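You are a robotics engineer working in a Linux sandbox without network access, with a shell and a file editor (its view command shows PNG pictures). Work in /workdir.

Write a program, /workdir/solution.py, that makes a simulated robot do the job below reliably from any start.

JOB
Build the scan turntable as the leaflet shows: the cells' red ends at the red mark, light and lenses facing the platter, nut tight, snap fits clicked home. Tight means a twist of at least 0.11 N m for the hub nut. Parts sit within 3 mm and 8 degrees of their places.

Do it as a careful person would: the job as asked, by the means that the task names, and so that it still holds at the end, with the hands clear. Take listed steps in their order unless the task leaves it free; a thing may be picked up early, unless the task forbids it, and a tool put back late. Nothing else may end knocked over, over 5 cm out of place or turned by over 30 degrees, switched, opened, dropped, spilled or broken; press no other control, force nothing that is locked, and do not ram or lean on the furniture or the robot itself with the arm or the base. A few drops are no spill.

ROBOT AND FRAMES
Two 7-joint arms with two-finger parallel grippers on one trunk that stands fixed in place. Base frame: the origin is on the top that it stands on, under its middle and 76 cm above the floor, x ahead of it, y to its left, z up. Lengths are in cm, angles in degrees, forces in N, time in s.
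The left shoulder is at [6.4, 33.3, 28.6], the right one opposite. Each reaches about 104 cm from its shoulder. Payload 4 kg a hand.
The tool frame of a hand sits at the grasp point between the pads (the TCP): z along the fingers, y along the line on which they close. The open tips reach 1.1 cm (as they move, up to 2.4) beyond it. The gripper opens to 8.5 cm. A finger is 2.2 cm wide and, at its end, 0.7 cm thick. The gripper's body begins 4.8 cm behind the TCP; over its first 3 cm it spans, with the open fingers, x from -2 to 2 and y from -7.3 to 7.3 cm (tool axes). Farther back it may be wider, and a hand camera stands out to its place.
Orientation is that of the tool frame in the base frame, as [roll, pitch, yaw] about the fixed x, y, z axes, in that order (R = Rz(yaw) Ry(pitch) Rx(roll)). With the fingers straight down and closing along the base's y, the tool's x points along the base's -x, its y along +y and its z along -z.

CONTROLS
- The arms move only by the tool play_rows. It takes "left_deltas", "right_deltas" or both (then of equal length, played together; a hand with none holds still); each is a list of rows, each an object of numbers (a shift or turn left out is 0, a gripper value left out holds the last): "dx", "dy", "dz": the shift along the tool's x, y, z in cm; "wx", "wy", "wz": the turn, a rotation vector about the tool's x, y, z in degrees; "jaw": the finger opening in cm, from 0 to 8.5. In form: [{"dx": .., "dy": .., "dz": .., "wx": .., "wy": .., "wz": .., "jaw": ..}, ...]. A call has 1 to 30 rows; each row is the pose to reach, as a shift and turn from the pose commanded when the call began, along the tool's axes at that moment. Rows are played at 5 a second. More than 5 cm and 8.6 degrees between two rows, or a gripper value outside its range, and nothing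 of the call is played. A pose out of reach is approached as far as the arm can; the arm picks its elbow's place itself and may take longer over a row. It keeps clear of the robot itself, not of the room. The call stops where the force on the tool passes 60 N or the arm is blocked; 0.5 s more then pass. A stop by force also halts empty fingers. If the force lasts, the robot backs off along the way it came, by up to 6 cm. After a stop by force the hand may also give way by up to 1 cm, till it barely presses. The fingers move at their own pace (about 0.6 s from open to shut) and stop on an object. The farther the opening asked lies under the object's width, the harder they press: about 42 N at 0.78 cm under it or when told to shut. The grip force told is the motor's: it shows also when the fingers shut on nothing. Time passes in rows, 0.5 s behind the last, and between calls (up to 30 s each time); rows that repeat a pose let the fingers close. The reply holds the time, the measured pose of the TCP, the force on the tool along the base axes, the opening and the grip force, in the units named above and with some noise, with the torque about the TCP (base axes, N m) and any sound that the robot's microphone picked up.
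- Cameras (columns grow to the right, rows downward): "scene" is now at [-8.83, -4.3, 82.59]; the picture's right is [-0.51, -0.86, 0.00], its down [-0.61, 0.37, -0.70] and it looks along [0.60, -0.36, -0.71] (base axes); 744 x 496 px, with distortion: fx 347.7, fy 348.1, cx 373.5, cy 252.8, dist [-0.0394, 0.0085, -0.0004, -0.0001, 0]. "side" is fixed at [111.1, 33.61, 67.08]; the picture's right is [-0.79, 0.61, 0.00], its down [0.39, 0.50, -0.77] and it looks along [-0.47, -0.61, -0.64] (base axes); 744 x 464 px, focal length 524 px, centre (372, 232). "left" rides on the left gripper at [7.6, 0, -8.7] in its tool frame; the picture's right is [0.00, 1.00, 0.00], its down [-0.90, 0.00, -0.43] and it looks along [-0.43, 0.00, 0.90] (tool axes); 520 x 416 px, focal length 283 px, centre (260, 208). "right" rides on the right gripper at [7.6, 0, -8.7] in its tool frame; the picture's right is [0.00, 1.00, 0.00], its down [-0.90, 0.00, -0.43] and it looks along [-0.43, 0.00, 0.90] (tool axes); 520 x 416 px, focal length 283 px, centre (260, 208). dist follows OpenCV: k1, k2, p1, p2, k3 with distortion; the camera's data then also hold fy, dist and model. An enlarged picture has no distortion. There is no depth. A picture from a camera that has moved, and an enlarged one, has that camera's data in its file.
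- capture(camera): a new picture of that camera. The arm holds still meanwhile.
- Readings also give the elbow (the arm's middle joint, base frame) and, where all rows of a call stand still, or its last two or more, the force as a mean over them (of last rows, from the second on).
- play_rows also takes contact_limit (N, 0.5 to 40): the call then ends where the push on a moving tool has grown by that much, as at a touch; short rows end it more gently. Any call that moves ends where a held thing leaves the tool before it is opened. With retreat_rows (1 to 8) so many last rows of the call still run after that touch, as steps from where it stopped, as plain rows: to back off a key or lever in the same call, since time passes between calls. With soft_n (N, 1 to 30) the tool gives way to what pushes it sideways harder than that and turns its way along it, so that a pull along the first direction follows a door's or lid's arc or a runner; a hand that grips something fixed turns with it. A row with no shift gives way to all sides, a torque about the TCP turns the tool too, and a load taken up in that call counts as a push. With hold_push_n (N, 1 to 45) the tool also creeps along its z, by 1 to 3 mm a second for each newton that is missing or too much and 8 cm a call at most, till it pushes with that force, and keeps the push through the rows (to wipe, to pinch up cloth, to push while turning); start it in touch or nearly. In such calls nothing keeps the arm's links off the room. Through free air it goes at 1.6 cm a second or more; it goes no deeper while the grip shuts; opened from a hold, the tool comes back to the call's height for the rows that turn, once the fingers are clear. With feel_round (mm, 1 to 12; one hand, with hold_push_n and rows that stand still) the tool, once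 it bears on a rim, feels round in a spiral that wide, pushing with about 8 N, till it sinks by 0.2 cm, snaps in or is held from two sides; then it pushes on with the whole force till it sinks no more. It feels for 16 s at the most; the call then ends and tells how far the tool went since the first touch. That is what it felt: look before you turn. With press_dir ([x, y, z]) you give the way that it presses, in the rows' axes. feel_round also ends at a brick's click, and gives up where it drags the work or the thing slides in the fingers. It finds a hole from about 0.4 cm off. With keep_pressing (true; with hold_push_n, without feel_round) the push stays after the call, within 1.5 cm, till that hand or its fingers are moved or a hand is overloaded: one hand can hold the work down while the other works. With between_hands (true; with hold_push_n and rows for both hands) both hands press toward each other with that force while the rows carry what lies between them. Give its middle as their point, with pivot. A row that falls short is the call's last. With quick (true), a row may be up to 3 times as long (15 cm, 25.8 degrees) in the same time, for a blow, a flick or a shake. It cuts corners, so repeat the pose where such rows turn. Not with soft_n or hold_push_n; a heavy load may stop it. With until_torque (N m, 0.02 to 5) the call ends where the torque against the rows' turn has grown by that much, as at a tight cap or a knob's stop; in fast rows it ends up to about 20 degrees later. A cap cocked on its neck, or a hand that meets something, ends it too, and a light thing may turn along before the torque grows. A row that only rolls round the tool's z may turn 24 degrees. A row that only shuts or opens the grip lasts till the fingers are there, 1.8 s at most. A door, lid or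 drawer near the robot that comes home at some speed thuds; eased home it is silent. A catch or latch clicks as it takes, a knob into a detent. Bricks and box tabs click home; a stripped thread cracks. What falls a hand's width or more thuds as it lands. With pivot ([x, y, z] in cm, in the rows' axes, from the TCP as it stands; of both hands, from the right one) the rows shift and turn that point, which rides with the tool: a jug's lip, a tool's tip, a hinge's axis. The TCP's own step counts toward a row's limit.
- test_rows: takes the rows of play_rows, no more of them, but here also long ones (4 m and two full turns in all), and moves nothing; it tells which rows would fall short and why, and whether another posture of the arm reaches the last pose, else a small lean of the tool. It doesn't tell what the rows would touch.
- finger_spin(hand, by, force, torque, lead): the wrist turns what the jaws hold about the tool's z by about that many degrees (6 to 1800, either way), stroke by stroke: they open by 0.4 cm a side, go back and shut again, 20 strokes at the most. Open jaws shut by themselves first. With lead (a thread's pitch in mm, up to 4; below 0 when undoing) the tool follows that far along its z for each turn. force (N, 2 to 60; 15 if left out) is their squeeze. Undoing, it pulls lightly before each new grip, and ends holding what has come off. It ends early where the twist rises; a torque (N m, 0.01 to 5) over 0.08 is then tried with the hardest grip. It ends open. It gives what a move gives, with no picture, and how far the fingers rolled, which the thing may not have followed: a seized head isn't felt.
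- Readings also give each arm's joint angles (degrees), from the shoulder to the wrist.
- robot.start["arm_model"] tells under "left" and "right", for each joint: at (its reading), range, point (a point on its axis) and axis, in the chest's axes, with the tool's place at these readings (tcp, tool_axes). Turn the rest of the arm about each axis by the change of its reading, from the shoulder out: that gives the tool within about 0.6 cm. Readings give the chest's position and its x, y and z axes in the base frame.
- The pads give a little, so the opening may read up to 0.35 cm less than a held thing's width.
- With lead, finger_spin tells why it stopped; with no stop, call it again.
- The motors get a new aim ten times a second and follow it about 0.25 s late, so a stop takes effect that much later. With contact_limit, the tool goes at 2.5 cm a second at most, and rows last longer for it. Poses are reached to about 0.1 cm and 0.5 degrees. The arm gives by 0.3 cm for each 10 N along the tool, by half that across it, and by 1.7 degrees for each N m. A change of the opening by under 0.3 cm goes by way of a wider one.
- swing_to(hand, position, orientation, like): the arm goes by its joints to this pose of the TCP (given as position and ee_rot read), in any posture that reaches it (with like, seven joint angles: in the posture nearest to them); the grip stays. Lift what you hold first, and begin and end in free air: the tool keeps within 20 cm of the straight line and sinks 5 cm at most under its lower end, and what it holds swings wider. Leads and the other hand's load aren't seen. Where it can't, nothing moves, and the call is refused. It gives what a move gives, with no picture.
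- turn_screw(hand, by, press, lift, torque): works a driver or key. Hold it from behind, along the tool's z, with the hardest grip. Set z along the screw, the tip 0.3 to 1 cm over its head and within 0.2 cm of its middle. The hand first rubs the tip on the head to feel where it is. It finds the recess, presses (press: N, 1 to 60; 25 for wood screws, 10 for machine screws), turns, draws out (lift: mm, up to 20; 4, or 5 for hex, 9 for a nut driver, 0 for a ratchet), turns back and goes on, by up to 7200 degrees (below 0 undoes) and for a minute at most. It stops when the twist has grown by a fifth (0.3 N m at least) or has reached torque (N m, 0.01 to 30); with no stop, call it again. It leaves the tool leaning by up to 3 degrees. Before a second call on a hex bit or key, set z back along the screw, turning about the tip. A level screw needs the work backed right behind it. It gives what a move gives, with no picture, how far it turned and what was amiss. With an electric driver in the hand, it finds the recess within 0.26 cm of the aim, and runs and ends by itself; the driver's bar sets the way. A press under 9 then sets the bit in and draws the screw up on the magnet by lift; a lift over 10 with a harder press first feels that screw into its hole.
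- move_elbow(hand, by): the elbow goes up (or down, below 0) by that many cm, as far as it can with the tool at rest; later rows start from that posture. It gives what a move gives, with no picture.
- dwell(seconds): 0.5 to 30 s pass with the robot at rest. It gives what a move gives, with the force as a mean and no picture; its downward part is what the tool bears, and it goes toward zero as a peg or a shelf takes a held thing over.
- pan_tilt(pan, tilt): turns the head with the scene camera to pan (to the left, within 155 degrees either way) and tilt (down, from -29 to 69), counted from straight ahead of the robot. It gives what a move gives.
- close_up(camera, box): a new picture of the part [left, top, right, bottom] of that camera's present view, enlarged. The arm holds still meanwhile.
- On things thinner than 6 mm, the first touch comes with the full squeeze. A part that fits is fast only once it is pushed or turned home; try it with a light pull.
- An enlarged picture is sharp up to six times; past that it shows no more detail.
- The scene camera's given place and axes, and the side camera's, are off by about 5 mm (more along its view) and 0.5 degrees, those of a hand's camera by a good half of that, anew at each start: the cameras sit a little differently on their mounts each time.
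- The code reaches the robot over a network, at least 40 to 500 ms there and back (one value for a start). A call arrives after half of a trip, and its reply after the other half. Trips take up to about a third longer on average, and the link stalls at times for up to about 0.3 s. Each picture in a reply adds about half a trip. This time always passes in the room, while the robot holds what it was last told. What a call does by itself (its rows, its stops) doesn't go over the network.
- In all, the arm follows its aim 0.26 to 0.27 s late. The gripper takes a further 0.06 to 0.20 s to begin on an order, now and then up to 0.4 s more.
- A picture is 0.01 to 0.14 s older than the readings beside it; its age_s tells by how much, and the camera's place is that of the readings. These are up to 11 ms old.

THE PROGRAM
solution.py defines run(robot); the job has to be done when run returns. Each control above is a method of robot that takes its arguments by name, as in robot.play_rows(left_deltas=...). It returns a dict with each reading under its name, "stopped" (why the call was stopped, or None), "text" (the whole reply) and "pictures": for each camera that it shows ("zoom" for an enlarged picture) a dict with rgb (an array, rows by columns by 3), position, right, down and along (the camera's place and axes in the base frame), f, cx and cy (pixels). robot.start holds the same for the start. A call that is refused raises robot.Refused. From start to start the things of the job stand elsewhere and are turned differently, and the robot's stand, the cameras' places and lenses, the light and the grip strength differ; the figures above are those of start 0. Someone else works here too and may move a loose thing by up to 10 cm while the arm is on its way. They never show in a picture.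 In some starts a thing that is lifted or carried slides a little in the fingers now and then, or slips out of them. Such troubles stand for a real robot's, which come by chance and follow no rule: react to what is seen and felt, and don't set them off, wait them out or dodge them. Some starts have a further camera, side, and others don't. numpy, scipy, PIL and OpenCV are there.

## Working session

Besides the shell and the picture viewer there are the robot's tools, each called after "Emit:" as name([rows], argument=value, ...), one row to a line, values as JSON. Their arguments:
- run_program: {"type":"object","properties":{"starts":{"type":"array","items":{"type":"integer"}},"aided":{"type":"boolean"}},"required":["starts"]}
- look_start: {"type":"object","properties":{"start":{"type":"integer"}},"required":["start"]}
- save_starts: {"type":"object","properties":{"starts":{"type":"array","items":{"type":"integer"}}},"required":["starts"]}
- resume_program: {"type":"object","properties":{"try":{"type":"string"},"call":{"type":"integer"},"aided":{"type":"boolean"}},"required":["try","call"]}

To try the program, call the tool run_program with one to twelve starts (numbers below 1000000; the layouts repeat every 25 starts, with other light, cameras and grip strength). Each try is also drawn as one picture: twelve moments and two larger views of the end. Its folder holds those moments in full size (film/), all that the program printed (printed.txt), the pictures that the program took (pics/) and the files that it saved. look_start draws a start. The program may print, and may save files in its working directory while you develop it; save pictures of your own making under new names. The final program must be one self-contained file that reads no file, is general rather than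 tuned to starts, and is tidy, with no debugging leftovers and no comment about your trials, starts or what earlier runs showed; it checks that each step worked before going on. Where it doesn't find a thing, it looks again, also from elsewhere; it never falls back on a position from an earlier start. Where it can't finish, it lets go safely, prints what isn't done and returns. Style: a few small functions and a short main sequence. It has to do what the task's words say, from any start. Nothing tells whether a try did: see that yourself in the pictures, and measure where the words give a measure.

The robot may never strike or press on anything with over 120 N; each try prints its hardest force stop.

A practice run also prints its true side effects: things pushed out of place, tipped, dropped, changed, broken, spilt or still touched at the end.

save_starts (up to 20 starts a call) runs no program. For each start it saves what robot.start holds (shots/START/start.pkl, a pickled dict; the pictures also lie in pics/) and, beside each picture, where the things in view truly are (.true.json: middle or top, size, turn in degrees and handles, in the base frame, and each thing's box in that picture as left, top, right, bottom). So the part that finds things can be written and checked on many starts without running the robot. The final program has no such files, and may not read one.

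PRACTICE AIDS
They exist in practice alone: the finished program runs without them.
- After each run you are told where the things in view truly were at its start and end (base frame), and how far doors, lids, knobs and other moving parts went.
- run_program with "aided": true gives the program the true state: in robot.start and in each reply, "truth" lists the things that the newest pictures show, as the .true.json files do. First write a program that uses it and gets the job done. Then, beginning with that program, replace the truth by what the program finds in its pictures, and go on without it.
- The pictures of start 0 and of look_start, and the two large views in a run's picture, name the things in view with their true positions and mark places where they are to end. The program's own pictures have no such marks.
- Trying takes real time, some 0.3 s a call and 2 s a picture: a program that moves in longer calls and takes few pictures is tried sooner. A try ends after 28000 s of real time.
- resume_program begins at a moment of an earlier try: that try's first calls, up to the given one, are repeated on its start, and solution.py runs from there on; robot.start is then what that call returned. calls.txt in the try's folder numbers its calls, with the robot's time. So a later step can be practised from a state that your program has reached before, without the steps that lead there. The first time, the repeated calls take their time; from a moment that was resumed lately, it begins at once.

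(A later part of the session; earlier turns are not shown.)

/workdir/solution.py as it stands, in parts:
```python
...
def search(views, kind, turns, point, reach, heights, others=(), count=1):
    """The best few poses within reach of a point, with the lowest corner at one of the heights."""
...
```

Emit:
run_program(starts=[212,213,214,215,216,217,218,219,220,221,222,223], aided=false)

```text
start 212: the program ran to its end; ended at 1385 s after 617 calls; force stops 0; side effects: none; picture: runs/042_start212/film.png
truly, at the start (base frame, cm): control card middle [86.0, 19.8, 2.6], turned -158.0 degrees; support roller middle [60.8, 43.9, 2.1], turned 135.0 degrees; support roller middle [56.6, 48.1, 2.1], turned 135.0 degrees; support roller middle [52.3, 52.3, 2.1], turned 135.0 degrees; thrust bush middle [35.9, 66.5, 1.4], turned -176.0 degrees; dotted platter middle [21.1, 48.6, 2.0], turned 147.0 degrees; gear motor middle [74.1, 29.1, 2.4], turned -156.0 degrees; drive wheel middle [62.9, 26.0, 1.8], turned -64.0 degrees; battery cell middle [68.9, 40.2, 1.6], turned 64.0 degrees; battery cell middle [64.7, 35.0, 1.9], turned 135.0 degrees; battery cover middle [67.6, 11.5, 2.2], turned 39.0 degrees; speed knob middle [59.8, 8.3, 1.8], turned 99.0 degrees; hub nut middle [37.8, 54.9, 1.9], turned -99.0 degrees; prop stage middle [33.5, 34.1, 2.6], turned 135.0 degrees; camera mast middle [23.2, 32.5, 6.7], turned 45.0 degrees; fill light middle [11.0, 62.5, 1.9], turned 94.0 degrees
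truly, at the end (base frame, cm): control card middle [56.1, 31.7, 4.2], turned 135.0 degrees; support roller middle [40.1, 42.7, 3.3], turned -45.0 degrees; support roller middle [42.2, 34.7, 3.3], turned -105.0 degrees; support roller middle [48.1, 40.5, 3.3], turned 15.0 degrees; thrust bush middle [43.5, 39.3, 3.9], turned 141.0 degrees; dotted platter middle [43.6, 39.3, 5.5], turned 116.0 degrees; gear motor middle [49.0, 33.8, 3.6], turned 135.0 degrees; drive wheel middle [49.0, 33.8, 4.9], turned -61.0 degrees; battery cell middle [52.9, 28.6, 3.1], turned 135.0 degrees; battery cell middle [50.6, 26.4, 3.1], turned 135.0 degrees; battery cover middle [53.5, 29.2, 5.0], turned 135.0 degrees; speed knob middle [56.1, 31.7, 5.6], turned 124.0 degrees; hub nut middle [43.5, 39.3, 7.7], turned -87.0 degrees; prop stage middle [43.6, 39.3, 7.6], turned 140.0 degrees; camera mast middle [37.8, 45.1, 8.8], turned 134.0 degrees; fill light middle [38.6, 44.2, 11.3], turned 135.0 degrees
The turntable is built.

start 213: the program ran to its end; ended at 1445 s after 673 calls; force stops 0; side effects: none; picture: runs/042_start213/film.png
truly, at the start (base frame, cm): control card middle [31.4, -54.3, 2.6], turned 110.0 degrees; support roller middle [58.0, -39.6, 2.1], turned 45.0 degrees; support roller middle [62.2, -35.4, 2.1], turned 45.0 degrees; support roller middle [66.5, -31.1, 2.1], turned 45.0 degrees; thrust bush middle [68.4, -23.8, 1.4], turned -15.0 degrees; dotted platter middle [68.9, -4.6, 2.0], turned 45.0 degrees; gear motor middle [25.9, -32.5, 2.1], turned 59.0 degrees; drive wheel middle [51.8, -38.3, 1.8], turned 169.0 degrees; battery cell middle [59.3, -44.0, 1.6], turned -131.0 degrees; battery cell middle [49.2, -43.5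, 1.9], turned 45.0 degrees; battery cover middle [20.5, -43.6, 2.2], turned 113.0 degrees; speed knob middle [33.3, -34.4, 1.8], turned -150.0 degrees; hub nut middle [73.7, -19.0, 1.9], turned -139.0 degrees; prop stage middle [95.7, 1.3, 1.7], turned 1.0 degrees; camera mast middle [55.5, 1.7, 6.7], turned -89.0 degrees; fill light middle [83.5, 0.5, 1.9], turned -33.0 degrees
truly, at the end (base frame, cm): control card middle [45.9, -34.9, 4.2], turned -135.0 degrees; support roller middle [54.6, -26.8, 3.3], turned -75.0 degrees; support roller middle [48.7, -21.0, 3.3], turned 164.0 degrees; support roller middle [56.7, -18.9, 3.3], turned 45.0 degrees; thrust bush middle [53.4, -22.3, 3.9], turned -10.0 degrees; dotted platter middle [53.4, -22.3, 5.5], turned 35.0 degrees; gear motor middle [47.9, -27.7, 3.6], turned -135.0 degrees; drive wheel middle [47.9, -27.7, 4.9], turned -169.0 degrees; battery cell middle [42.8, -31.7, 3.1], turned 45.0 degrees; battery cell middle [40.5, -29.5, 3.1], turned 45.0 degrees; battery cover middle [43.3, -32.3, 5.0], turned 45.0 degrees; speed knob middle [45.9, -34.9, 5.6], turned -148.0 degrees; hub nut middle [53.4, -22.3, 7.7], turned -140.0 degrees; prop stage middle [53.4, -22.3, 7.6], turned 72.0 degrees; camera mast middle [59.2, -16.5, 8.8], turned 45.0 degrees; fill light middle [58.3, -17.4, 11.3], turned 45.0 degrees
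The turntable is built.

start 214: the program ran to its end; ended at 1626 s after 638 calls; force stops 0; side effects: none; picture: runs/042_start214/film.png
truly, at the start (base frame, cm): control card middle [40.6, -60.1, 2.6], turned -120.0 degrees; support roller middle [58.0, -39.6, 2.1], turned 45.0 degrees; support roller middle [62.2, -35.4, 2.1], turned 45.0 degrees; support roller middle [66.5, -31.1, 2.1], turned 45.0 degrees; thrust bush middle [60.9, -29.5, 1.4], turned 45.0 degrees; dotted platter middle [65.4, -2.6, 2.0], turned -4.0 degrees; gear motor middle [23.8, -52.2, 2.4], turned 82.0 degrees; drive wheel middle [33.1, -24.2, 0.9], turned -173.0 degrees; battery cell middle [49.0, -52.1, 1.6], turned 103.0 degrees; battery cell middle [39.0, -46.5, 1.6], turned -165.0 degrees; battery cover middle [25.4, -37.8, 2.2], turned 89.0 degrees; speed knob middle [28.6, -66.1, 0.9], turned 21.0 degrees; hub nut middle [73.7, -18.1, 1.9], turned 119.0 degrees; prop stage middle [94.8, -3.9, 2.2], turned -94.0 degrees; camera mast middle [86.3, 13.3, 6.7], turned 21.0 degrees; fill light middle [82.0, -1.5, 1.9], turned 45.0 degrees
truly, at the end (base frame, cm): control card middle [45.9, -34.9, 4.2], turned 45.0 degrees; support roller middle [48.7, -21.0, 3.3], turned 165.0 degrees; support roller middle [56.7, -18.9, 3.3], turned 45.0 degrees; support roller middle [54.6, -26.8, 3.3], turned 106.0 degrees; thrust bush middle [53.4, -22.2, 3.9], turned 54.0 degrees; dotted platter middle [53.4, -22.2, 5.5], turned -20.0 degrees; gear motor middle [47.9, -27.7, 3.6], turned -135.0 degrees; drive wheel middle [47.9, -27.7, 4.9], turned -131.0 degrees; battery cell middle [42.8, -31.7, 3.1], turned 45.0 degrees; battery cell middle [40.5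, -29.5, 3.1], turned 45.0 degrees; battery cover middle [43.4, -32.3, 5.0], turned 45.0 degrees; speed knob middle [45.9, -34.9, 5.6], turned 128.0 degrees; hub nut middle [53.4, -22.2, 7.7], turned 101.0 degrees; prop stage middle [53.4, -22.2, 7.6], turned 178.0 degrees; camera mast middle [59.2, -16.4, 8.8], turned 45.0 degrees; fill light middle [58.3, -17.3, 11.3], turned 47.0 degrees
The turntable is built.

start 215: the program ran to its end; ended at 1805 s after 868 calls; force stops 0; side effects: none; picture: runs/042_start215/film.png
truly, at the start (base frame, cm): control card middle [35.9, -41.0, 2.6], turned -68.0 degrees; support roller middle [58.0, -39.6, 2.1], turned 45.0 degrees; support roller middle [62.2, -35.4, 2.1], turned 45.0 degrees; support roller middle [66.5, -31.1, 2.1], turned 45.0 degrees; thrust bush middle [54.5, -1.1, 0.5], turned -58.0 degrees; dotted platter middle [68.9, -4.6, 2.0], turned 45.0 degrees; gear motor middle [29.2, -45.5, 2.4], turned 160.0 degrees; drive wheel middle [28.6, -35.9, 1.8], turned -51.0 degrees; battery cell middle [56.0, -44.5, 1.6], turned 124.0 degrees; battery cell middle [48.6, -41.1, 1.6], turned -135.0 degrees; battery cover middle [32.9, -58.6, 2.2], turned -167.0 degrees; speed knob middle [42.7, -44.1, 1.8], turned 159.0 degrees; hub nut middle [73.1, -17.3, 1.9], turned 32.0 degrees; prop stage middle [82.3, -19.0, 2.6], turned 143.0 degrees; camera mast middle [80.8, 5.0, 7.6], turned 106.0 degrees; fill light middle [95.3, 1.4, 1.0], turned 174.0 degrees
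truly, at the end (base frame, cm): control card middle [45.9, -34.8, 4.2], turned 45.0 degrees; support roller middle [56.7, -18.9, 3.3], turned 45.0 degrees; support roller middle [54.6, -26.8, 3.3], turned 105.0 degrees; support roller middle [48.8, -21.0, 3.3], turned 165.0 degrees; thrust bush middle [53.4, -22.2, 3.9], turned -41.0 degrees; dotted platter middle [53.4, -22.3, 5.5], turned 31.0 degrees; gear motor middle [47.9, -27.7, 3.6], turned 46.0 degrees; drive wheel middle [47.9, -27.7, 4.9], turned -40.0 degrees; battery cell middle [40.5, -29.5, 3.1], turned 45.0 degrees; battery cell middle [42.8, -31.7, 3.1], turned 45.0 degrees; battery cover middle [43.3, -32.3, 5.0], turned 45.0 degrees; speed knob middle [45.9, -34.8, 5.6], turned 175.0 degrees; hub nut middle [53.4, -22.3, 7.7], turned 29.0 degrees; prop stage middle [53.4, -22.3, 7.6], turned 145.0 degrees; camera mast middle [59.2, -16.5, 8.8], turned 45.0 degrees; fill light middle [58.3, -17.4, 11.3], turned 46.0 degrees
motor: it slipped out of the fingers
motor: it slipped out of the fingers
camera head: it slipped out of the fingers
The turntable is built.

start 216: the program ran to its end; ended at 1393 s after 625 calls; force stops 0; side effects: none; picture: runs/042_start216/film.png
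truly, at the start (base frame, cm): control card middle [83.2, 22.6, 2.6], turned 66.0 degrees; support roller middle [60.8, 43.9, 2.1], turned 135.0 degrees; support roller middle [56.6, 48.1, 2.1], turned 135.0 degrees; support roller middle [52.4, 52.4, 2.1], turned 135.0 degrees; thrust bush middle [30.0, 72.7, 1.4], turned -163.0 degrees; dotted platter middle [23.1, 49.3, 2.0], turned 121.0 degrees; gear motor middle [76.4, 8.5, 2.4], turned -129.0 degrees; drive wheel middle [73.4, 21.1, 1.8], turned -67.0 degrees; battery cell middle [68.3, 38.6, 1.9], turned 135.0 degrees; battery cell middle [63.1, 36.8, 2.0], turned 122.0 degrees; battery cover middle [61.7, 9.4, 2.2], turned -178.0 degrees; speed knob middle [58.2, 39.0, 1.8], turned -131.0 degrees; hub nut middle [41.4, 55.7, 1.9], turned -31.0 degrees; prop stage middle [27.6, 82.1, 2.2], turned 154.0 degrees; camera mast middle [13.4, 57.0, 7.6], turned 126.0 degrees; fill light middle [19.2, 73.6, 1.6], turned 56.0 degrees
truly, at the end (base frame, cm): control card middle [56.1, 31.8, 4.2], turned 135.0 degrees; support roller middle [42.3, 34.6, 3.3], turned -106.0 degrees; support roller middle [48.0, 40.5, 3.3], turned 15.0 degrees; support roller middle [40.1, 42.7, 3.3], turned -45.0 degrees; thrust bush middle [43.5, 39.3, 3.9], turned 150.0 degrees; dotted platter middle [43.4, 39.2, 5.5], turned 87.0 degrees; gear motor middle [48.9, 33.7, 3.6], turned -46.0 degrees; drive wheel middle [48.9, 33.7, 4.9], turned -50.0 degrees; battery cell middle [50.7, 26.4, 3.1], turned 135.0 degrees; battery cell middle [52.9, 28.6, 3.1], turned 135.0 degrees; battery cover middle [53.5, 29.2, 5.0], turned 135.0 degrees; speed knob middle [56.1, 31.8, 5.6], turned -144.0 degrees; hub nut middle [43.5, 39.2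, 7.7], turned -53.0 degrees; prop stage middle [43.4, 39.2, 7.6], turned 88.0 degrees; camera mast middle [37.7, 45.0, 8.8], turned 134.0 degrees; fill light middle [38.5, 44.1, 11.3], turned 134.0 degrees
cell: the fingers did not get hold of it
The turntable is built.

start 217: the program ran to its end; ended at 1573 s after 674 calls; force stops 0; side effects: none; picture: runs/042_start217/film.png
truly, at the start (base frame, cm): control card middle [32.5, -33.9, 2.6], turned 161.0 degrees; support roller middle [58.0, -39.6, 2.1], turned 45.0 degrees; support roller middle [62.2, -35.4, 2.1], turned 45.0 degrees; support roller middle [66.5, -31.1, 2.1], turned 45.0 degrees; thrust bush middle [39.9, -21.1, 1.4], turned 167.0 degrees; dotted platter middle [68.9, -4.6, 2.0], turned 45.0 degrees; gear motor middle [38.0, -38.5, 2.4], turned -108.0 degrees; drive wheel middle [61.8, -41.7, 1.8], turned 54.0 degrees; battery cell middle [52.7, -47.1, 1.9], turned 45.0 degrees; battery cell middle [49.2, -43.5, 1.9], turned 45.0 degrees; battery cover middle [24.9, -45.8, 2.2], turned 140.0 degrees; speed knob middle [50.0, -53.1, 1.8], turned -47.0 degrees; hub nut middle [68.9, -24.3, 1.9], turned -43.0 degrees; prop stage middle [82.1, -14.6, 2.6], turned -111.0 degrees; camera mast middle [84.6, 14.4, 1.0], turned -35.0 degrees; fill light middle [83.7, -6.7, 1.9], turned -109.0 degrees
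truly, at the end (base frame, cm): control card middle [45.9, -35.0, 4.2], turned -135.0 degrees; support roller middle [48.8, -21.1, 3.3], turned -15.0 degrees; support roller middle [56.8, -18.9, 3.3], turned 45.0 degrees; support roller middle [54.7, -27.0, 3.3], turned -75.0 degrees; thrust bush middle [53.5, -22.3, 3.9], turned -167.0 degrees; dotted platter middle [53.5, -22.4, 5.5], turned 33.0 degrees; gear motor middle [47.9, -27.8, 3.6], turned -135.0 degrees; drive wheel middle [47.9, -27.8, 4.9], turned 72.0 degrees; battery cell middle [40.5, -29.5, 3.1], turned 45.0 degrees; battery cell middle [42.8, -31.8, 3.1], turned 45.0 degrees; battery cover middle [43.4, -32.3, 5.0], turned 45.0 degrees; speed knob middle [45.9, -35.0, 5.6], turned -27.0 degrees; hub nut middle [53.4, -22.3, 7.7], turned -31.0 degrees; prop stage middle [53.5, -22.4, 7.6], turned -114.0 degrees; camera mast middle [59.2, -16.5, 8.8], turned 45.0 degrees; fill light middle [58.3, -17.4, 11.3], turned 45.0 degrees
The turntable is built.

start 218: the program ran to its end; ended at 1599 s after 622 calls; force stops 0; side effects: none; picture: runs/042_start218/film.png
truly, at the start (base frame, cm): control card middle [24.7, -56.6, 2.6], turned 91.0 degrees; support roller middle [58.0, -39.6, 2.1], turned 45.0 degrees; support roller middle [62.2, -35.4, 2.1], turned 45.0 degrees; support roller middle [66.5, -31.1, 2.1], turned 45.0 degrees; thrust bush middle [51.6, -1.6, 0.5], turned 148.0 degrees; dotted platter middle [68.9, -4.6, 2.0], turned 45.0 degrees; gear motor middle [44.0, -56.4, 2.4], turned -164.0 degrees; drive wheel middle [31.5, -51.9, 1.8], turned 101.0 degrees; battery cell middle [54.4, -47.8, 1.6], turned -33.0 degrees; battery cell middle [46.3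, -49.0, 1.6], turned 128.0 degrees; battery cover middle [26.5, -40.5, 2.2], turned 134.0 degrees; speed knob middle [34.1, -21.7, 0.9], turned -157.0 degrees; hub nut middle [71.4, -15.0, 1.9], turned 51.0 degrees; prop stage middle [77.0, -20.5, 2.6], turned -130.0 degrees; camera mast middle [41.8, -10.1, 6.7], turned -29.0 degrees; fill light middle [82.7, 3.1, 1.9], turned 18.0 degrees
truly, at the end (base frame, cm): control card middle [45.9, -34.9, 4.2], turned -135.0 degrees; support roller middle [48.7, -21.0, 3.3], turned 165.0 degrees; support roller middle [56.8, -18.9, 3.3], turned -135.0 degrees; support roller middle [54.6, -27.0, 3.3], turned -75.0 degrees; thrust bush middle [53.5, -22.3, 3.9], turned 161.0 degrees; dotted platter middle [53.4, -22.2, 5.5], turned 35.0 degrees; gear motor middle [47.9, -27.7, 3.6], turned -135.0 degrees; drive wheel middle [47.9, -27.7, 4.9], turned 141.0 degrees; battery cell middle [42.8, -31.7, 3.1], turned 45.0 degrees; battery cell middle [40.5, -29.5, 3.1], turned 45.0 degrees; battery cover middle [43.3, -32.3, 5.0], turned 45.0 degrees; speed knob middle [45.9, -34.9, 5.6], turned -113.0 degrees; hub nut middle [53.4, -22.3, 7.7], turned 54.0 degrees; prop stage middle [53.4, -22.2, 7.6], turned -129.0 degrees; camera mast middle [59.2, -16.5, 8.8], turned 45.0 degrees; fill light middle [58.3, -17.4, 11.3], turned 45.0 degrees
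knob: it is no longer where it was
The turntable is built.

start 219: the program ran to its end; ended at 1554 s after 687 calls; force stops 0; side effects: none; picture: runs/042_start219/film.png
truly, at the start (base frame, cm): control card middle [22.3, -48.5, 2.6], turned 65.0 degrees; support roller middle [58.0, -39.6, 2.1], turned 45.0 degrees; support roller middle [62.2, -35.4, 2.1], turned 45.0 degrees; support roller middle [66.5, -31.1, 2.1], turned 45.0 degrees; thrust bush middle [74.6, -28.8, 1.4], turned -58.0 degrees; dotted platter middle [68.0, -2.8, 2.0], turned -108.0 degrees; gear motor middle [29.8, -58.6, 2.4], turned -1.0 degrees; drive wheel middle [24.0, -37.1, 1.8], turned 92.0 degrees; battery cell middle [55.2, -41.4, 1.6], turned 135.0 degrees; battery cell middle [49.2, -43.5, 1.9], turned 45.0 degrees; battery cover middle [29.7, -45.3, 2.2], turned 45.0 degrees; speed knob middle [31.0, -36.2, 1.8], turned -41.0 degrees; hub nut middle [78.0, -23.1, 1.9], turned 13.0 degrees; prop stage middle [91.9, -11.0, 2.6], turned -10.0 degrees; camera mast middle [71.9, -18.2, 7.6], turned 2.0 degrees; fill light middle [91.1, 2.7, 1.0], turned 127.0 degrees
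truly, at the end (base frame, cm): control card middle [45.8, -34.8, 4.2], turned 45.0 degrees; support roller middle [54.6, -27.0, 3.3], turned 105.0 degrees; support roller middle [48.7, -21.0, 3.3], turned 165.0 degrees; support roller middle [56.8, -19.0, 3.3], turned 44.0 degrees; thrust bush middle [53.4, -22.3, 3.9], turned -43.0 degrees; dotted platter middle [53.4, -22.3, 5.5], turned -122.0 degrees; gear motor middle [47.9, -27.7, 3.6], turned 45.0 degrees; drive wheel middle [47.9, -27.7, 4.9], turned 107.0 degrees; battery cell middle [42.8, -31.7, 3.1], turned 45.0 degrees; battery cell middle [40.5, -29.4, 3.1], turned 45.0 degrees; battery cover middle [43.3, -32.3, 5.0], turned 45.0 degrees; speed knob middle [45.8, -34.8, 5.6], turned -44.0 degrees; hub nut middle [53.4, -22.3, 7.7], turned 130.0 degrees; prop stage middle [53.4, -22.3, 7.6], turned -50.0 degrees; camera mast middle [59.2, -16.5, 8.8], turned 45.0 degrees; fill light middle [58.3, -17.4, 11.3], turned 45.0 degrees
light: it slipped out of the fingers
The turntable is built.

start 220: the program ran to its end; ended at 1463 s after 655 calls; force stops 0; side effects: none; picture: runs/042_start220/film.png
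truly, at the start (base frame, cm): control card middle [42.6, -47.2, 2.6], turned -161.0 degrees; support roller middle [58.0, -39.6, 2.1], turned 45.0 degrees; support roller middle [62.2, -35.4, 2.1], turned 45.0 degrees; support roller middle [66.5, -31.1, 2.1], turned 45.0 degrees; thrust bush middle [49.7, -11.5, 1.4], turned -49.0 degrees; dotted platter middle [68.7, -3.1, 2.0], turned 60.0 degrees; gear motor middle [25.5, -61.6, 2.1], turned -19.0 degrees; drive wheel middle [26.5, -37.7, 1.8], turned 165.0 degrees; battery cell middle [52.7, -47.1, 1.9], turned 45.0 degrees; battery cell middle [50.9, -39.7, 1.6], turned -1.0 degrees; battery cover middle [26.8, -47.6, 2.2], turned 128.0 degrees; speed knob middle [21.9, -42.9, 1.8], turned 110.0 degrees; hub nut middle [67.9, -23.4, 1.9], turned 46.0 degrees; prop stage middle [78.5, -12.7, 2.6], turned -96.0 degrees; camera mast middle [48.3, -3.7, 6.7], turned -35.0 degrees; fill light middle [82.0, -1.5, 1.9], turned 45.0 degrees
truly, at the end (base frame, cm): control card middle [45.8, -34.9, 4.2], turned -135.0 degrees; support roller middle [48.7, -21.0, 3.3], turned 165.0 degrees; support roller middle [56.8, -18.9, 3.3], turned -135.0 degrees; support roller middle [54.7, -26.9, 3.3], turned 105.0 degrees; thrust bush middle [53.4, -22.2, 3.9], turned 31.0 degrees; dotted platter middle [53.4, -22.2, 5.5], turned 51.0 degrees; gear motor middle [47.9, -27.8, 3.6], turned 45.0 degrees; drive wheel middle [47.9, -27.8, 4.9], turned -178.0 degrees; battery cell middle [40.5, -29.5, 3.1], turned 45.0 degrees; battery cell middle [42.8, -31.7, 3.1], turned 45.0 degrees; battery cover middle [43.4, -32.3, 5.0], turned 45.0 degrees; speed knob middle [45.8, -34.9, 5.6], turned 142.0 degrees; hub nut middle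 [53.4, -22.3, 7.7], turned 56.0 degrees; prop stage middle [53.4, -22.2, 7.6], turned -98.0 degrees; camera mast middle [59.2, -16.5, 8.8], turned 45.0 degrees; fill light middle [58.3, -17.4, 11.3], turned 46.0 degrees
The turntable is built.

start 221: the program ran to its end; ended at 1499 s after 598 calls; force stops 0; side effects: none; picture: runs/042_start221/film.png
truly, at the start (base frame, cm): control card middle [80.5, 9.6, 2.3], turned 103.0 degrees; support roller middle [60.8, 43.9, 2.1], turned 135.0 degrees; support roller middle [56.6, 48.1, 2.1], turned 135.0 degrees; support roller middle [52.3, 52.3, 2.1], turned 135.0 degrees; thrust bush middle [25.2, 36.3, 0.5], turned -27.0 degrees; dotted platter middle [25.8, 54.8, 2.0], turned 135.0 degrees; gear motor middle [74.9, 19.6, 2.4], turned 107.0 degrees; drive wheel middle [46.4, 19.6, 1.4], turned -38.0 degrees; battery cell middle [74.7, 31.5, 1.6], turned -52.0 degrees; battery cell middle [70.0, 28.5, 1.6], turned 110.0 degrees; battery cover middle [64.6, 7.4, 2.2], turned 45.0 degrees; speed knob middle [68.5, 41.8, 1.8], turned 132.0 degrees; hub nut middle [45.4, 56.6, 1.9], turned 38.0 degrees; prop stage middle [35.3, 73.9, 2.6], turned -47.0 degrees; camera mast middle [35.7, 59.8, 7.6], turned 153.0 degrees; fill light middle [22.7, 67.8, 1.9], turned 135.0 degrees
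truly, at the end (base frame, cm): control card middle [56.0, 31.7, 4.2], turned -45.0 degrees; support roller middle [42.2, 34.6, 3.3], turned -105.0 degrees; support roller middle [48.2, 40.5, 3.3], turned 15.0 degrees; support roller middle [40.1, 42.6, 3.3], turned 135.0 degrees; thrust bush middle [43.5, 39.3, 3.9], turned -29.0 degrees; dotted platter middle [43.5, 39.3, 5.5], turned 59.0 degrees; gear motor middle [49.0, 33.8, 3.6], turned 135.0 degrees; drive wheel middle [49.0, 33.8, 4.9], turned -72.0 degrees; battery cell middle [50.7, 26.4, 3.1], turned 135.0 degrees; battery cell middle [52.9, 28.6, 3.1], turned 135.0 degrees; battery cover middle [53.5, 29.2, 5.0], turned 135.0 degrees; speed knob middle [56.0, 31.7, 5.6], turned 114.0 degrees; hub nut middle [43.5, 39.3, 7.7], turned 20.0 degrees; prop stage middle [43.5, 39.3, 7.6], turned -91.0 degrees; camera mast middle [37.7, 45.1, 8.8], turned 134.0 degrees; fill light middle [38.6, 44.2, 11.3], turned 135.0 degrees
The turntable is built.

start 222: the program ran to its end; ended at 1522 s after 629 calls; force stops 0; side effects: none; picture: runs/042_start222/film.png
truly, at the start (base frame, cm): control card middle [81.2, 15.7, 2.6], turned -112.0 degrees; support roller middle [60.8, 43.9, 2.1], turned 135.0 degrees; support roller middle [56.6, 48.1, 2.1], turned 135.0 degrees; support roller middle [52.3, 52.3, 2.1], turned 135.0 degrees; thrust bush middle [48.4, 62.1, 1.4], turned 146.0 degrees; dotted platter middle [28.1, 55.5, 2.0], turned -24.0 degrees; gear motor middle [53.6, 14.3, 2.4], turned -164.0 degrees; drive wheel middle [84.3, 25.3, 1.8], turned 81.0 degrees; battery cell middle [73.4, 32.4, 1.6], turned 26.0 degrees; battery cell middle [59.8, 37.9, 1.6],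 turned -18.0 degrees; battery cover middle [72.2, 6.0, 2.2], turned -16.0 degrees; speed knob middle [59.6, 50.7, 1.8], turned 143.0 degrees; hub nut middle [44.8, 58.1, 1.9], turned 151.0 degrees; prop stage middle [35.7, 69.6, 2.6], turned -98.0 degrees; camera mast middle [11.2, 44.2, 6.7], turned 5.0 degrees; fill light middle [22.7, 67.8, 1.9], turned 135.0 degrees
truly, at the end (base frame, cm): control card middle [56.1, 31.7, 4.2], turned -45.0 degrees; support roller middle [40.1, 42.7, 3.3], turned -45.0 degrees; support roller middle [48.1, 40.5, 3.3], turned -165.0 degrees; support roller middle [42.2, 34.6, 3.3], turned 75.0 degrees; thrust bush middle [43.5, 39.3, 3.9], turned 116.0 degrees; dotted platter middle [43.5, 39.3, 5.5], turned -57.0 degrees; gear motor middle [48.9, 33.8, 3.6], turned 134.0 degrees; drive wheel middle [48.9, 33.8, 4.9], turned -127.0 degrees; battery cell middle [52.9, 28.6, 3.1], turned 135.0 degrees; battery cell middle [50.6, 26.4, 3.1], turned 135.0 degrees; battery cover middle [53.5, 29.2, 5.0], turned 135.0 degrees; speed knob middle [56.1, 31.7, 5.6], turned 122.0 degrees; hub nut middle [43.5, 39.3, 7.7], turned 132.0 degrees; prop stage middle [43.5, 39.3, 7.6], turned -137.0 degrees; camera mast middle [37.7, 45.1, 8.8], turned 134.0 degrees; fill light middle [38.5, 44.2, 11.3], turned 134.0 degrees
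stage: it is no longer where it was
The turntable is built.

start 223: the program ran to its end; ended at 1544 s after 605 calls; force stops 0; side effects: none; picture: runs/042_start223/film.png
truly, at the start (base frame, cm): control card middle [19.2, -59.8, 2.6], turned 58.0 degrees; support roller middle [50.9, -39.6, 2.1], turned 45.0 degrees; support roller middle [55.2, -35.4, 2.1], turned 45.0 degrees; support roller middle [59.4, -31.2, 2.1], turned 45.0 degrees; thrust bush middle [48.2, -4.3, 1.2], turned -164.0 degrees; dotted platter middle [61.9, -4.6, 2.0], turned 45.0 degrees; gear motor middle [39.3, -55.2, 2.4], turned 40.0 degrees; drive wheel middle [55.3, -42.8, 1.4], turned -32.0 degrees; battery cell middle [45.6, -47.1, 1.9], turned 45.0 degrees; battery cell middle [42.1, -43.5, 1.9], turned 45.0 degrees; battery cover middle [23.1, -38.3, 2.2], turned 125.0 degrees; speed knob middle [31.8, -22.1, 1.8], turned -159.0 degrees; hub nut middle [70.4, -23.8, 1.9], turned 126.0 degrees; prop stage middle [65.8, -19.5, 2.6], turned -1.0 degrees; camera mast middle [76.3, 9.5, 6.7], turned -54.0 degrees; fill light middle [87.9, -3.5, 1.0], turned 175.0 degrees
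truly, at the end (base frame, cm): control card middle [38.8, -34.8, 4.2], turned -135.0 degrees; support roller middle [47.6, -26.9, 3.3], turned 105.0 degrees; support roller middle [49.8, -18.9, 3.3], turned 46.0 degrees; support roller middle [41.8, -21.0, 3.3], turned 165.0 degrees; thrust bush middle [46.3, -22.2, 3.9], turned -115.0 degrees; dotted platter middle [46.4, -22.3, 5.5], turned 33.0 degrees; gear motor middle [40.8, -27.7, 3.6], turned 45.0 degrees; drive wheel middle [40.8, -27.7, 4.9], turned 16.0 degrees; battery cell middle [35.7, -31.7, 3.1], turned 45.0 degrees; battery cell middle [33.5, -29.4, 3.1], turned 45.0 degrees; battery cover middle [36.3, -32.2, 5.0], turned 45.0 degrees; speed knob middle [38.8, -34.8, 5.6], turned -149.0 degrees; hub nut middle [46.3, -22.2, 7.7], turned 132.0 degrees; prop stage middle [46.4, -22.3, 7.6], turned -2.0 degrees; camera mast middle [52.2, -16.5, 8.8], turned 45.0 degrees; fill light middle [51.3, -17.4, 11.3], turned 45.0 degrees
The turntable is built.
```

```bash
cd /workdir; cmp solution.py runs/042_start223/solution.py && echo same; python - <<'EOF'
import cv2,glob,numpy as np,re
rows=[]; ends=[]
for d in sorted(glob.glob('runs/042_*')):
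    P=sorted(glob.glob(d+'/pics/*zoom*.png'),key=lambda f:int(re.search(r'/(\d+)_[^/]*$',f).group(1)))
    ims=[cv2.resize(cv2.imread(f),(300,240),interpolation=cv2.INTER_AREA) for f in (P[-3],P[-1])]
    im=np.hstack(ims); cv2.putText(im,d[-3:],(5,22),0,.8,(0,255,255),2); rows.append(im)
    e=cv2.imread(d+'/film.png')[600:,:640]; cv2.putText(e,d[-3:],(25,25),0,.8,(0,255,255),2); ends.append(cv2.resize(e,(480,300),interpolation=cv2.INTER_AREA))
cv2.imwrite('check_heads.png',np.vstack([np.hstack(rows[i:i+3]) for i in range(0,12,3)]))
cv2.imwrite('check_ends.png',np.vstack([np.hstack(ends[i:i+4]) for i in range(0,12,4)]))
EOF
```

```text
same
```

View /workdir/check_heads.png

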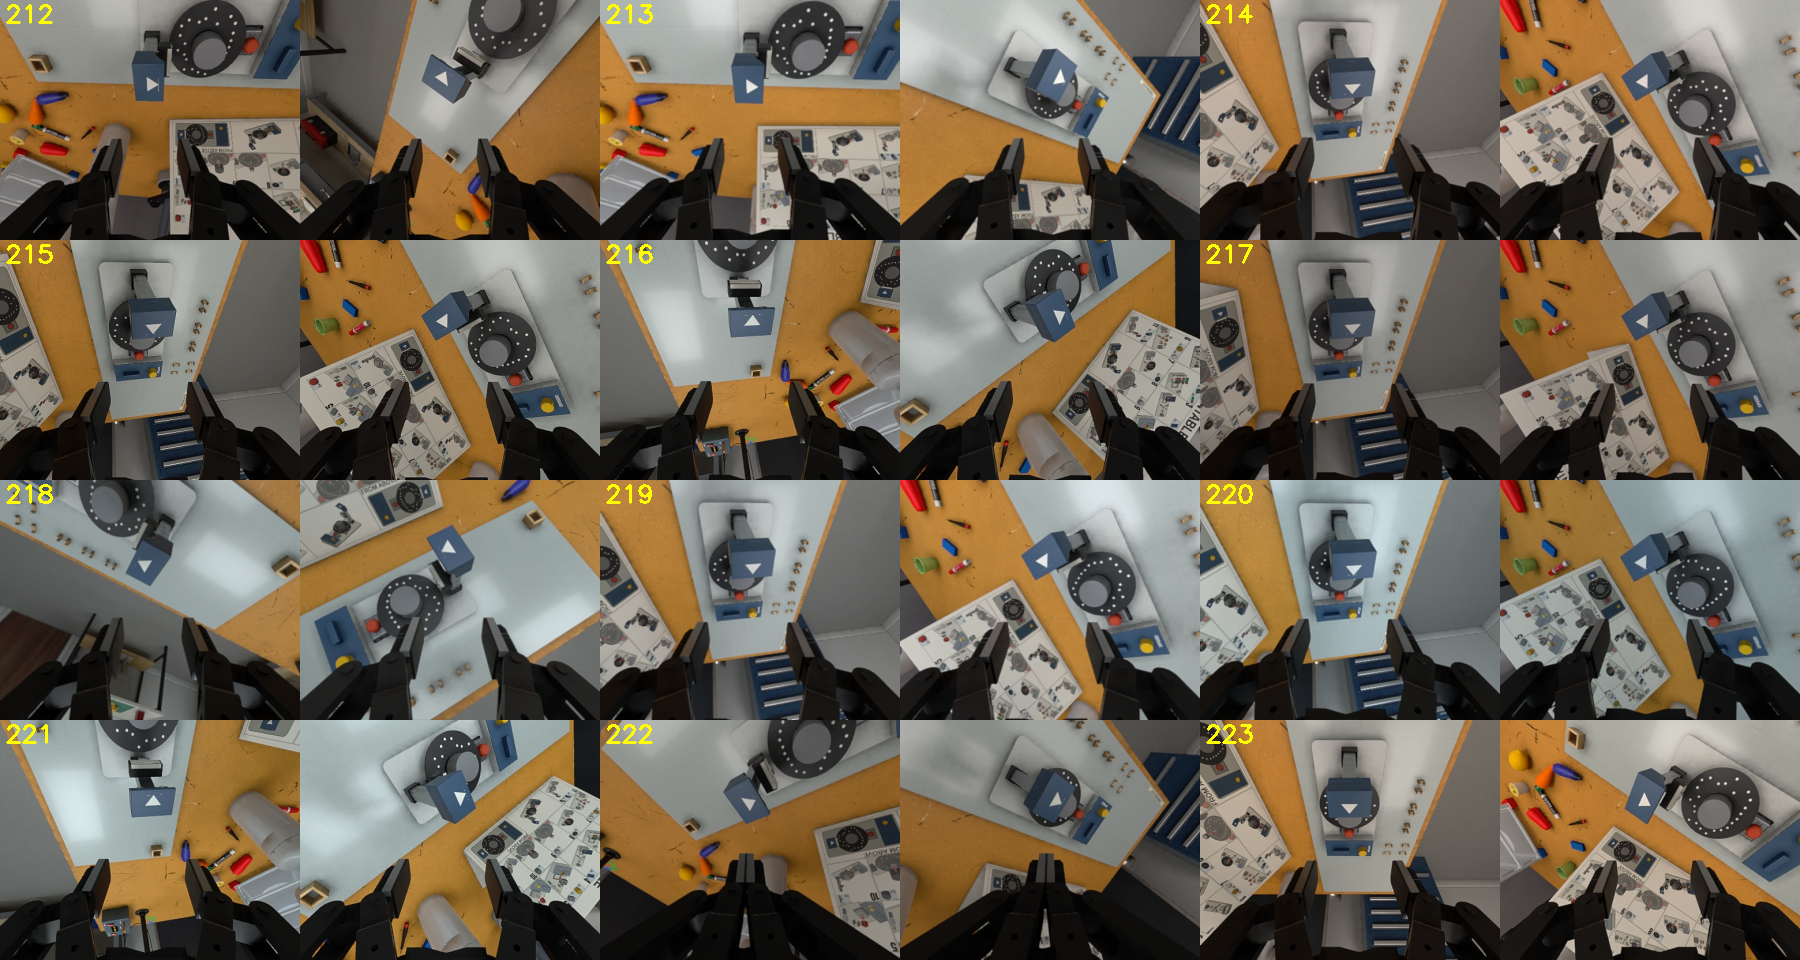

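View /workdir/check_ends.png

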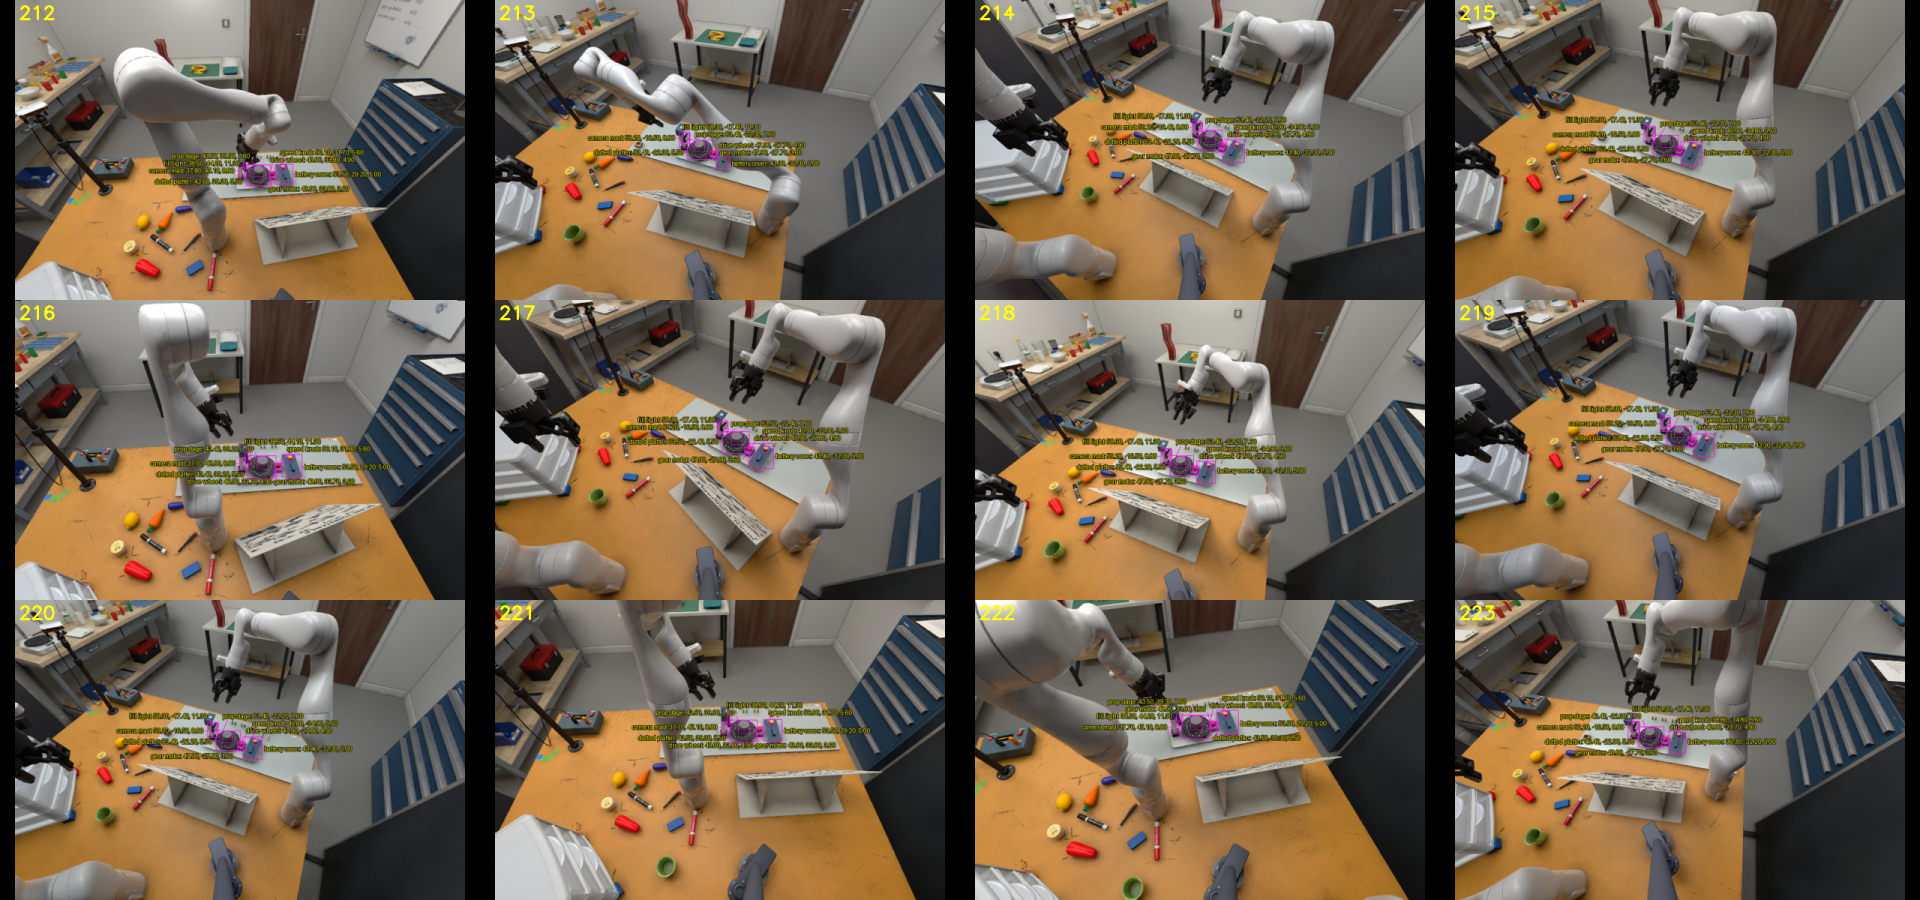

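```bash
cd /workdir; python - <<'EOF'
import cv2,glob,numpy as np,re
rows=[]
for s in (218,222):
    P=sorted(glob.glob(f'runs/042_start{s}/pics/*zoom*.png'),key=lambda f:int(re.search(r'/(\d+)_[^/]*$',f).group(1)))
    im=np.hstack([cv2.resize(cv2.imread(f),(450,360),interpolation=cv2.INTER_AREA) for f in P[-4:]]); cv2.putText(im,str(s),(5,22),0,.8,(0,255,255),2); rows.append(im)
cv2.imwrite('check_two.png',np.vstack(rows))
EOF
cat runs/042_*/printed.txt | sort | uniq -c; grep -nE '#' solution.py | grep -v -- '-----' | cut -c1-130
```

```text
     12 The turntable is built.
      1 camera head: it slipped out of the fingers
      1 cell: the fingers did not get hold of it
      1 knob: it is no longer where it was
      1 light: it slipped out of the fingers
      2 motor: it slipped out of the fingers
      1 stage: it is no longer where it was
258:    folds: int                  # in so many turns about z it is the same
260:    entry: float = 0            # so far over its seat it meets the build
261:    snap: float = 0             # the push that clicks it home
262:    short: float = 0            # it is let go so far over its seat, and pressed from above
263:    tops: tuple = ()            # where, from its seat, shut fingers may press on it
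264:    rests: tuple = (np.eye(4),)  # the ways it is likely to lie, the right one first
271:    score: float = 0            # how well it was seen; 0 while its place is not known
424:# The leaflet's steps: each part, what it goes on, and its seat in the frame of that.
446:# For each colour: its hue (log red/green, log blue/green), the spread of both, and the span of
447:# its brightness beside that of the picture's light places.
1137:        self.clicks = 0         # the snap fits heard to take, less those heard to let go
1165:    # -- postures, with the elbow up
1222:    # -- moves
1360:    tool: np.ndarray            # in the frame of the part
1363:    slack: float                # by so much the part is wider between fingers that come askew
1557:HUNCH = 0.01                    # the score of a part whose place is only roughly known
1566:    missed: tuple = ()          # the poses of the tool that failed to take it
1578:        self.fitted = {}        # for each fitted part, its pose in the frame of the base
1579:        self.held = None        # the pose, in the tool's frame, of the part in the fingers
1607:    # -- looking
1748:    # -- handling
1947:    # -- the order of the work
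```

View /workdir/check_two.png

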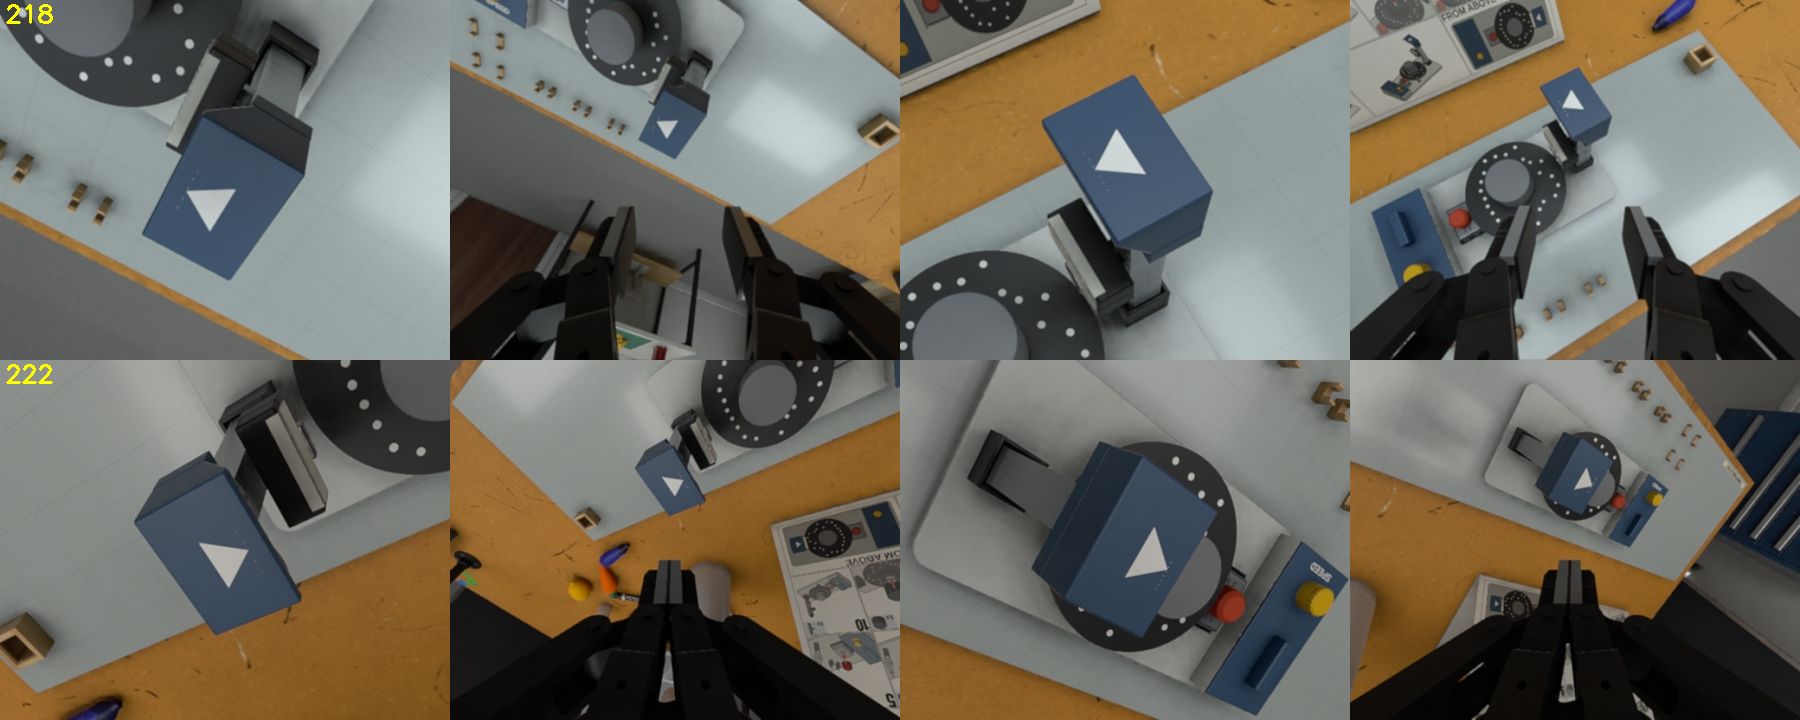

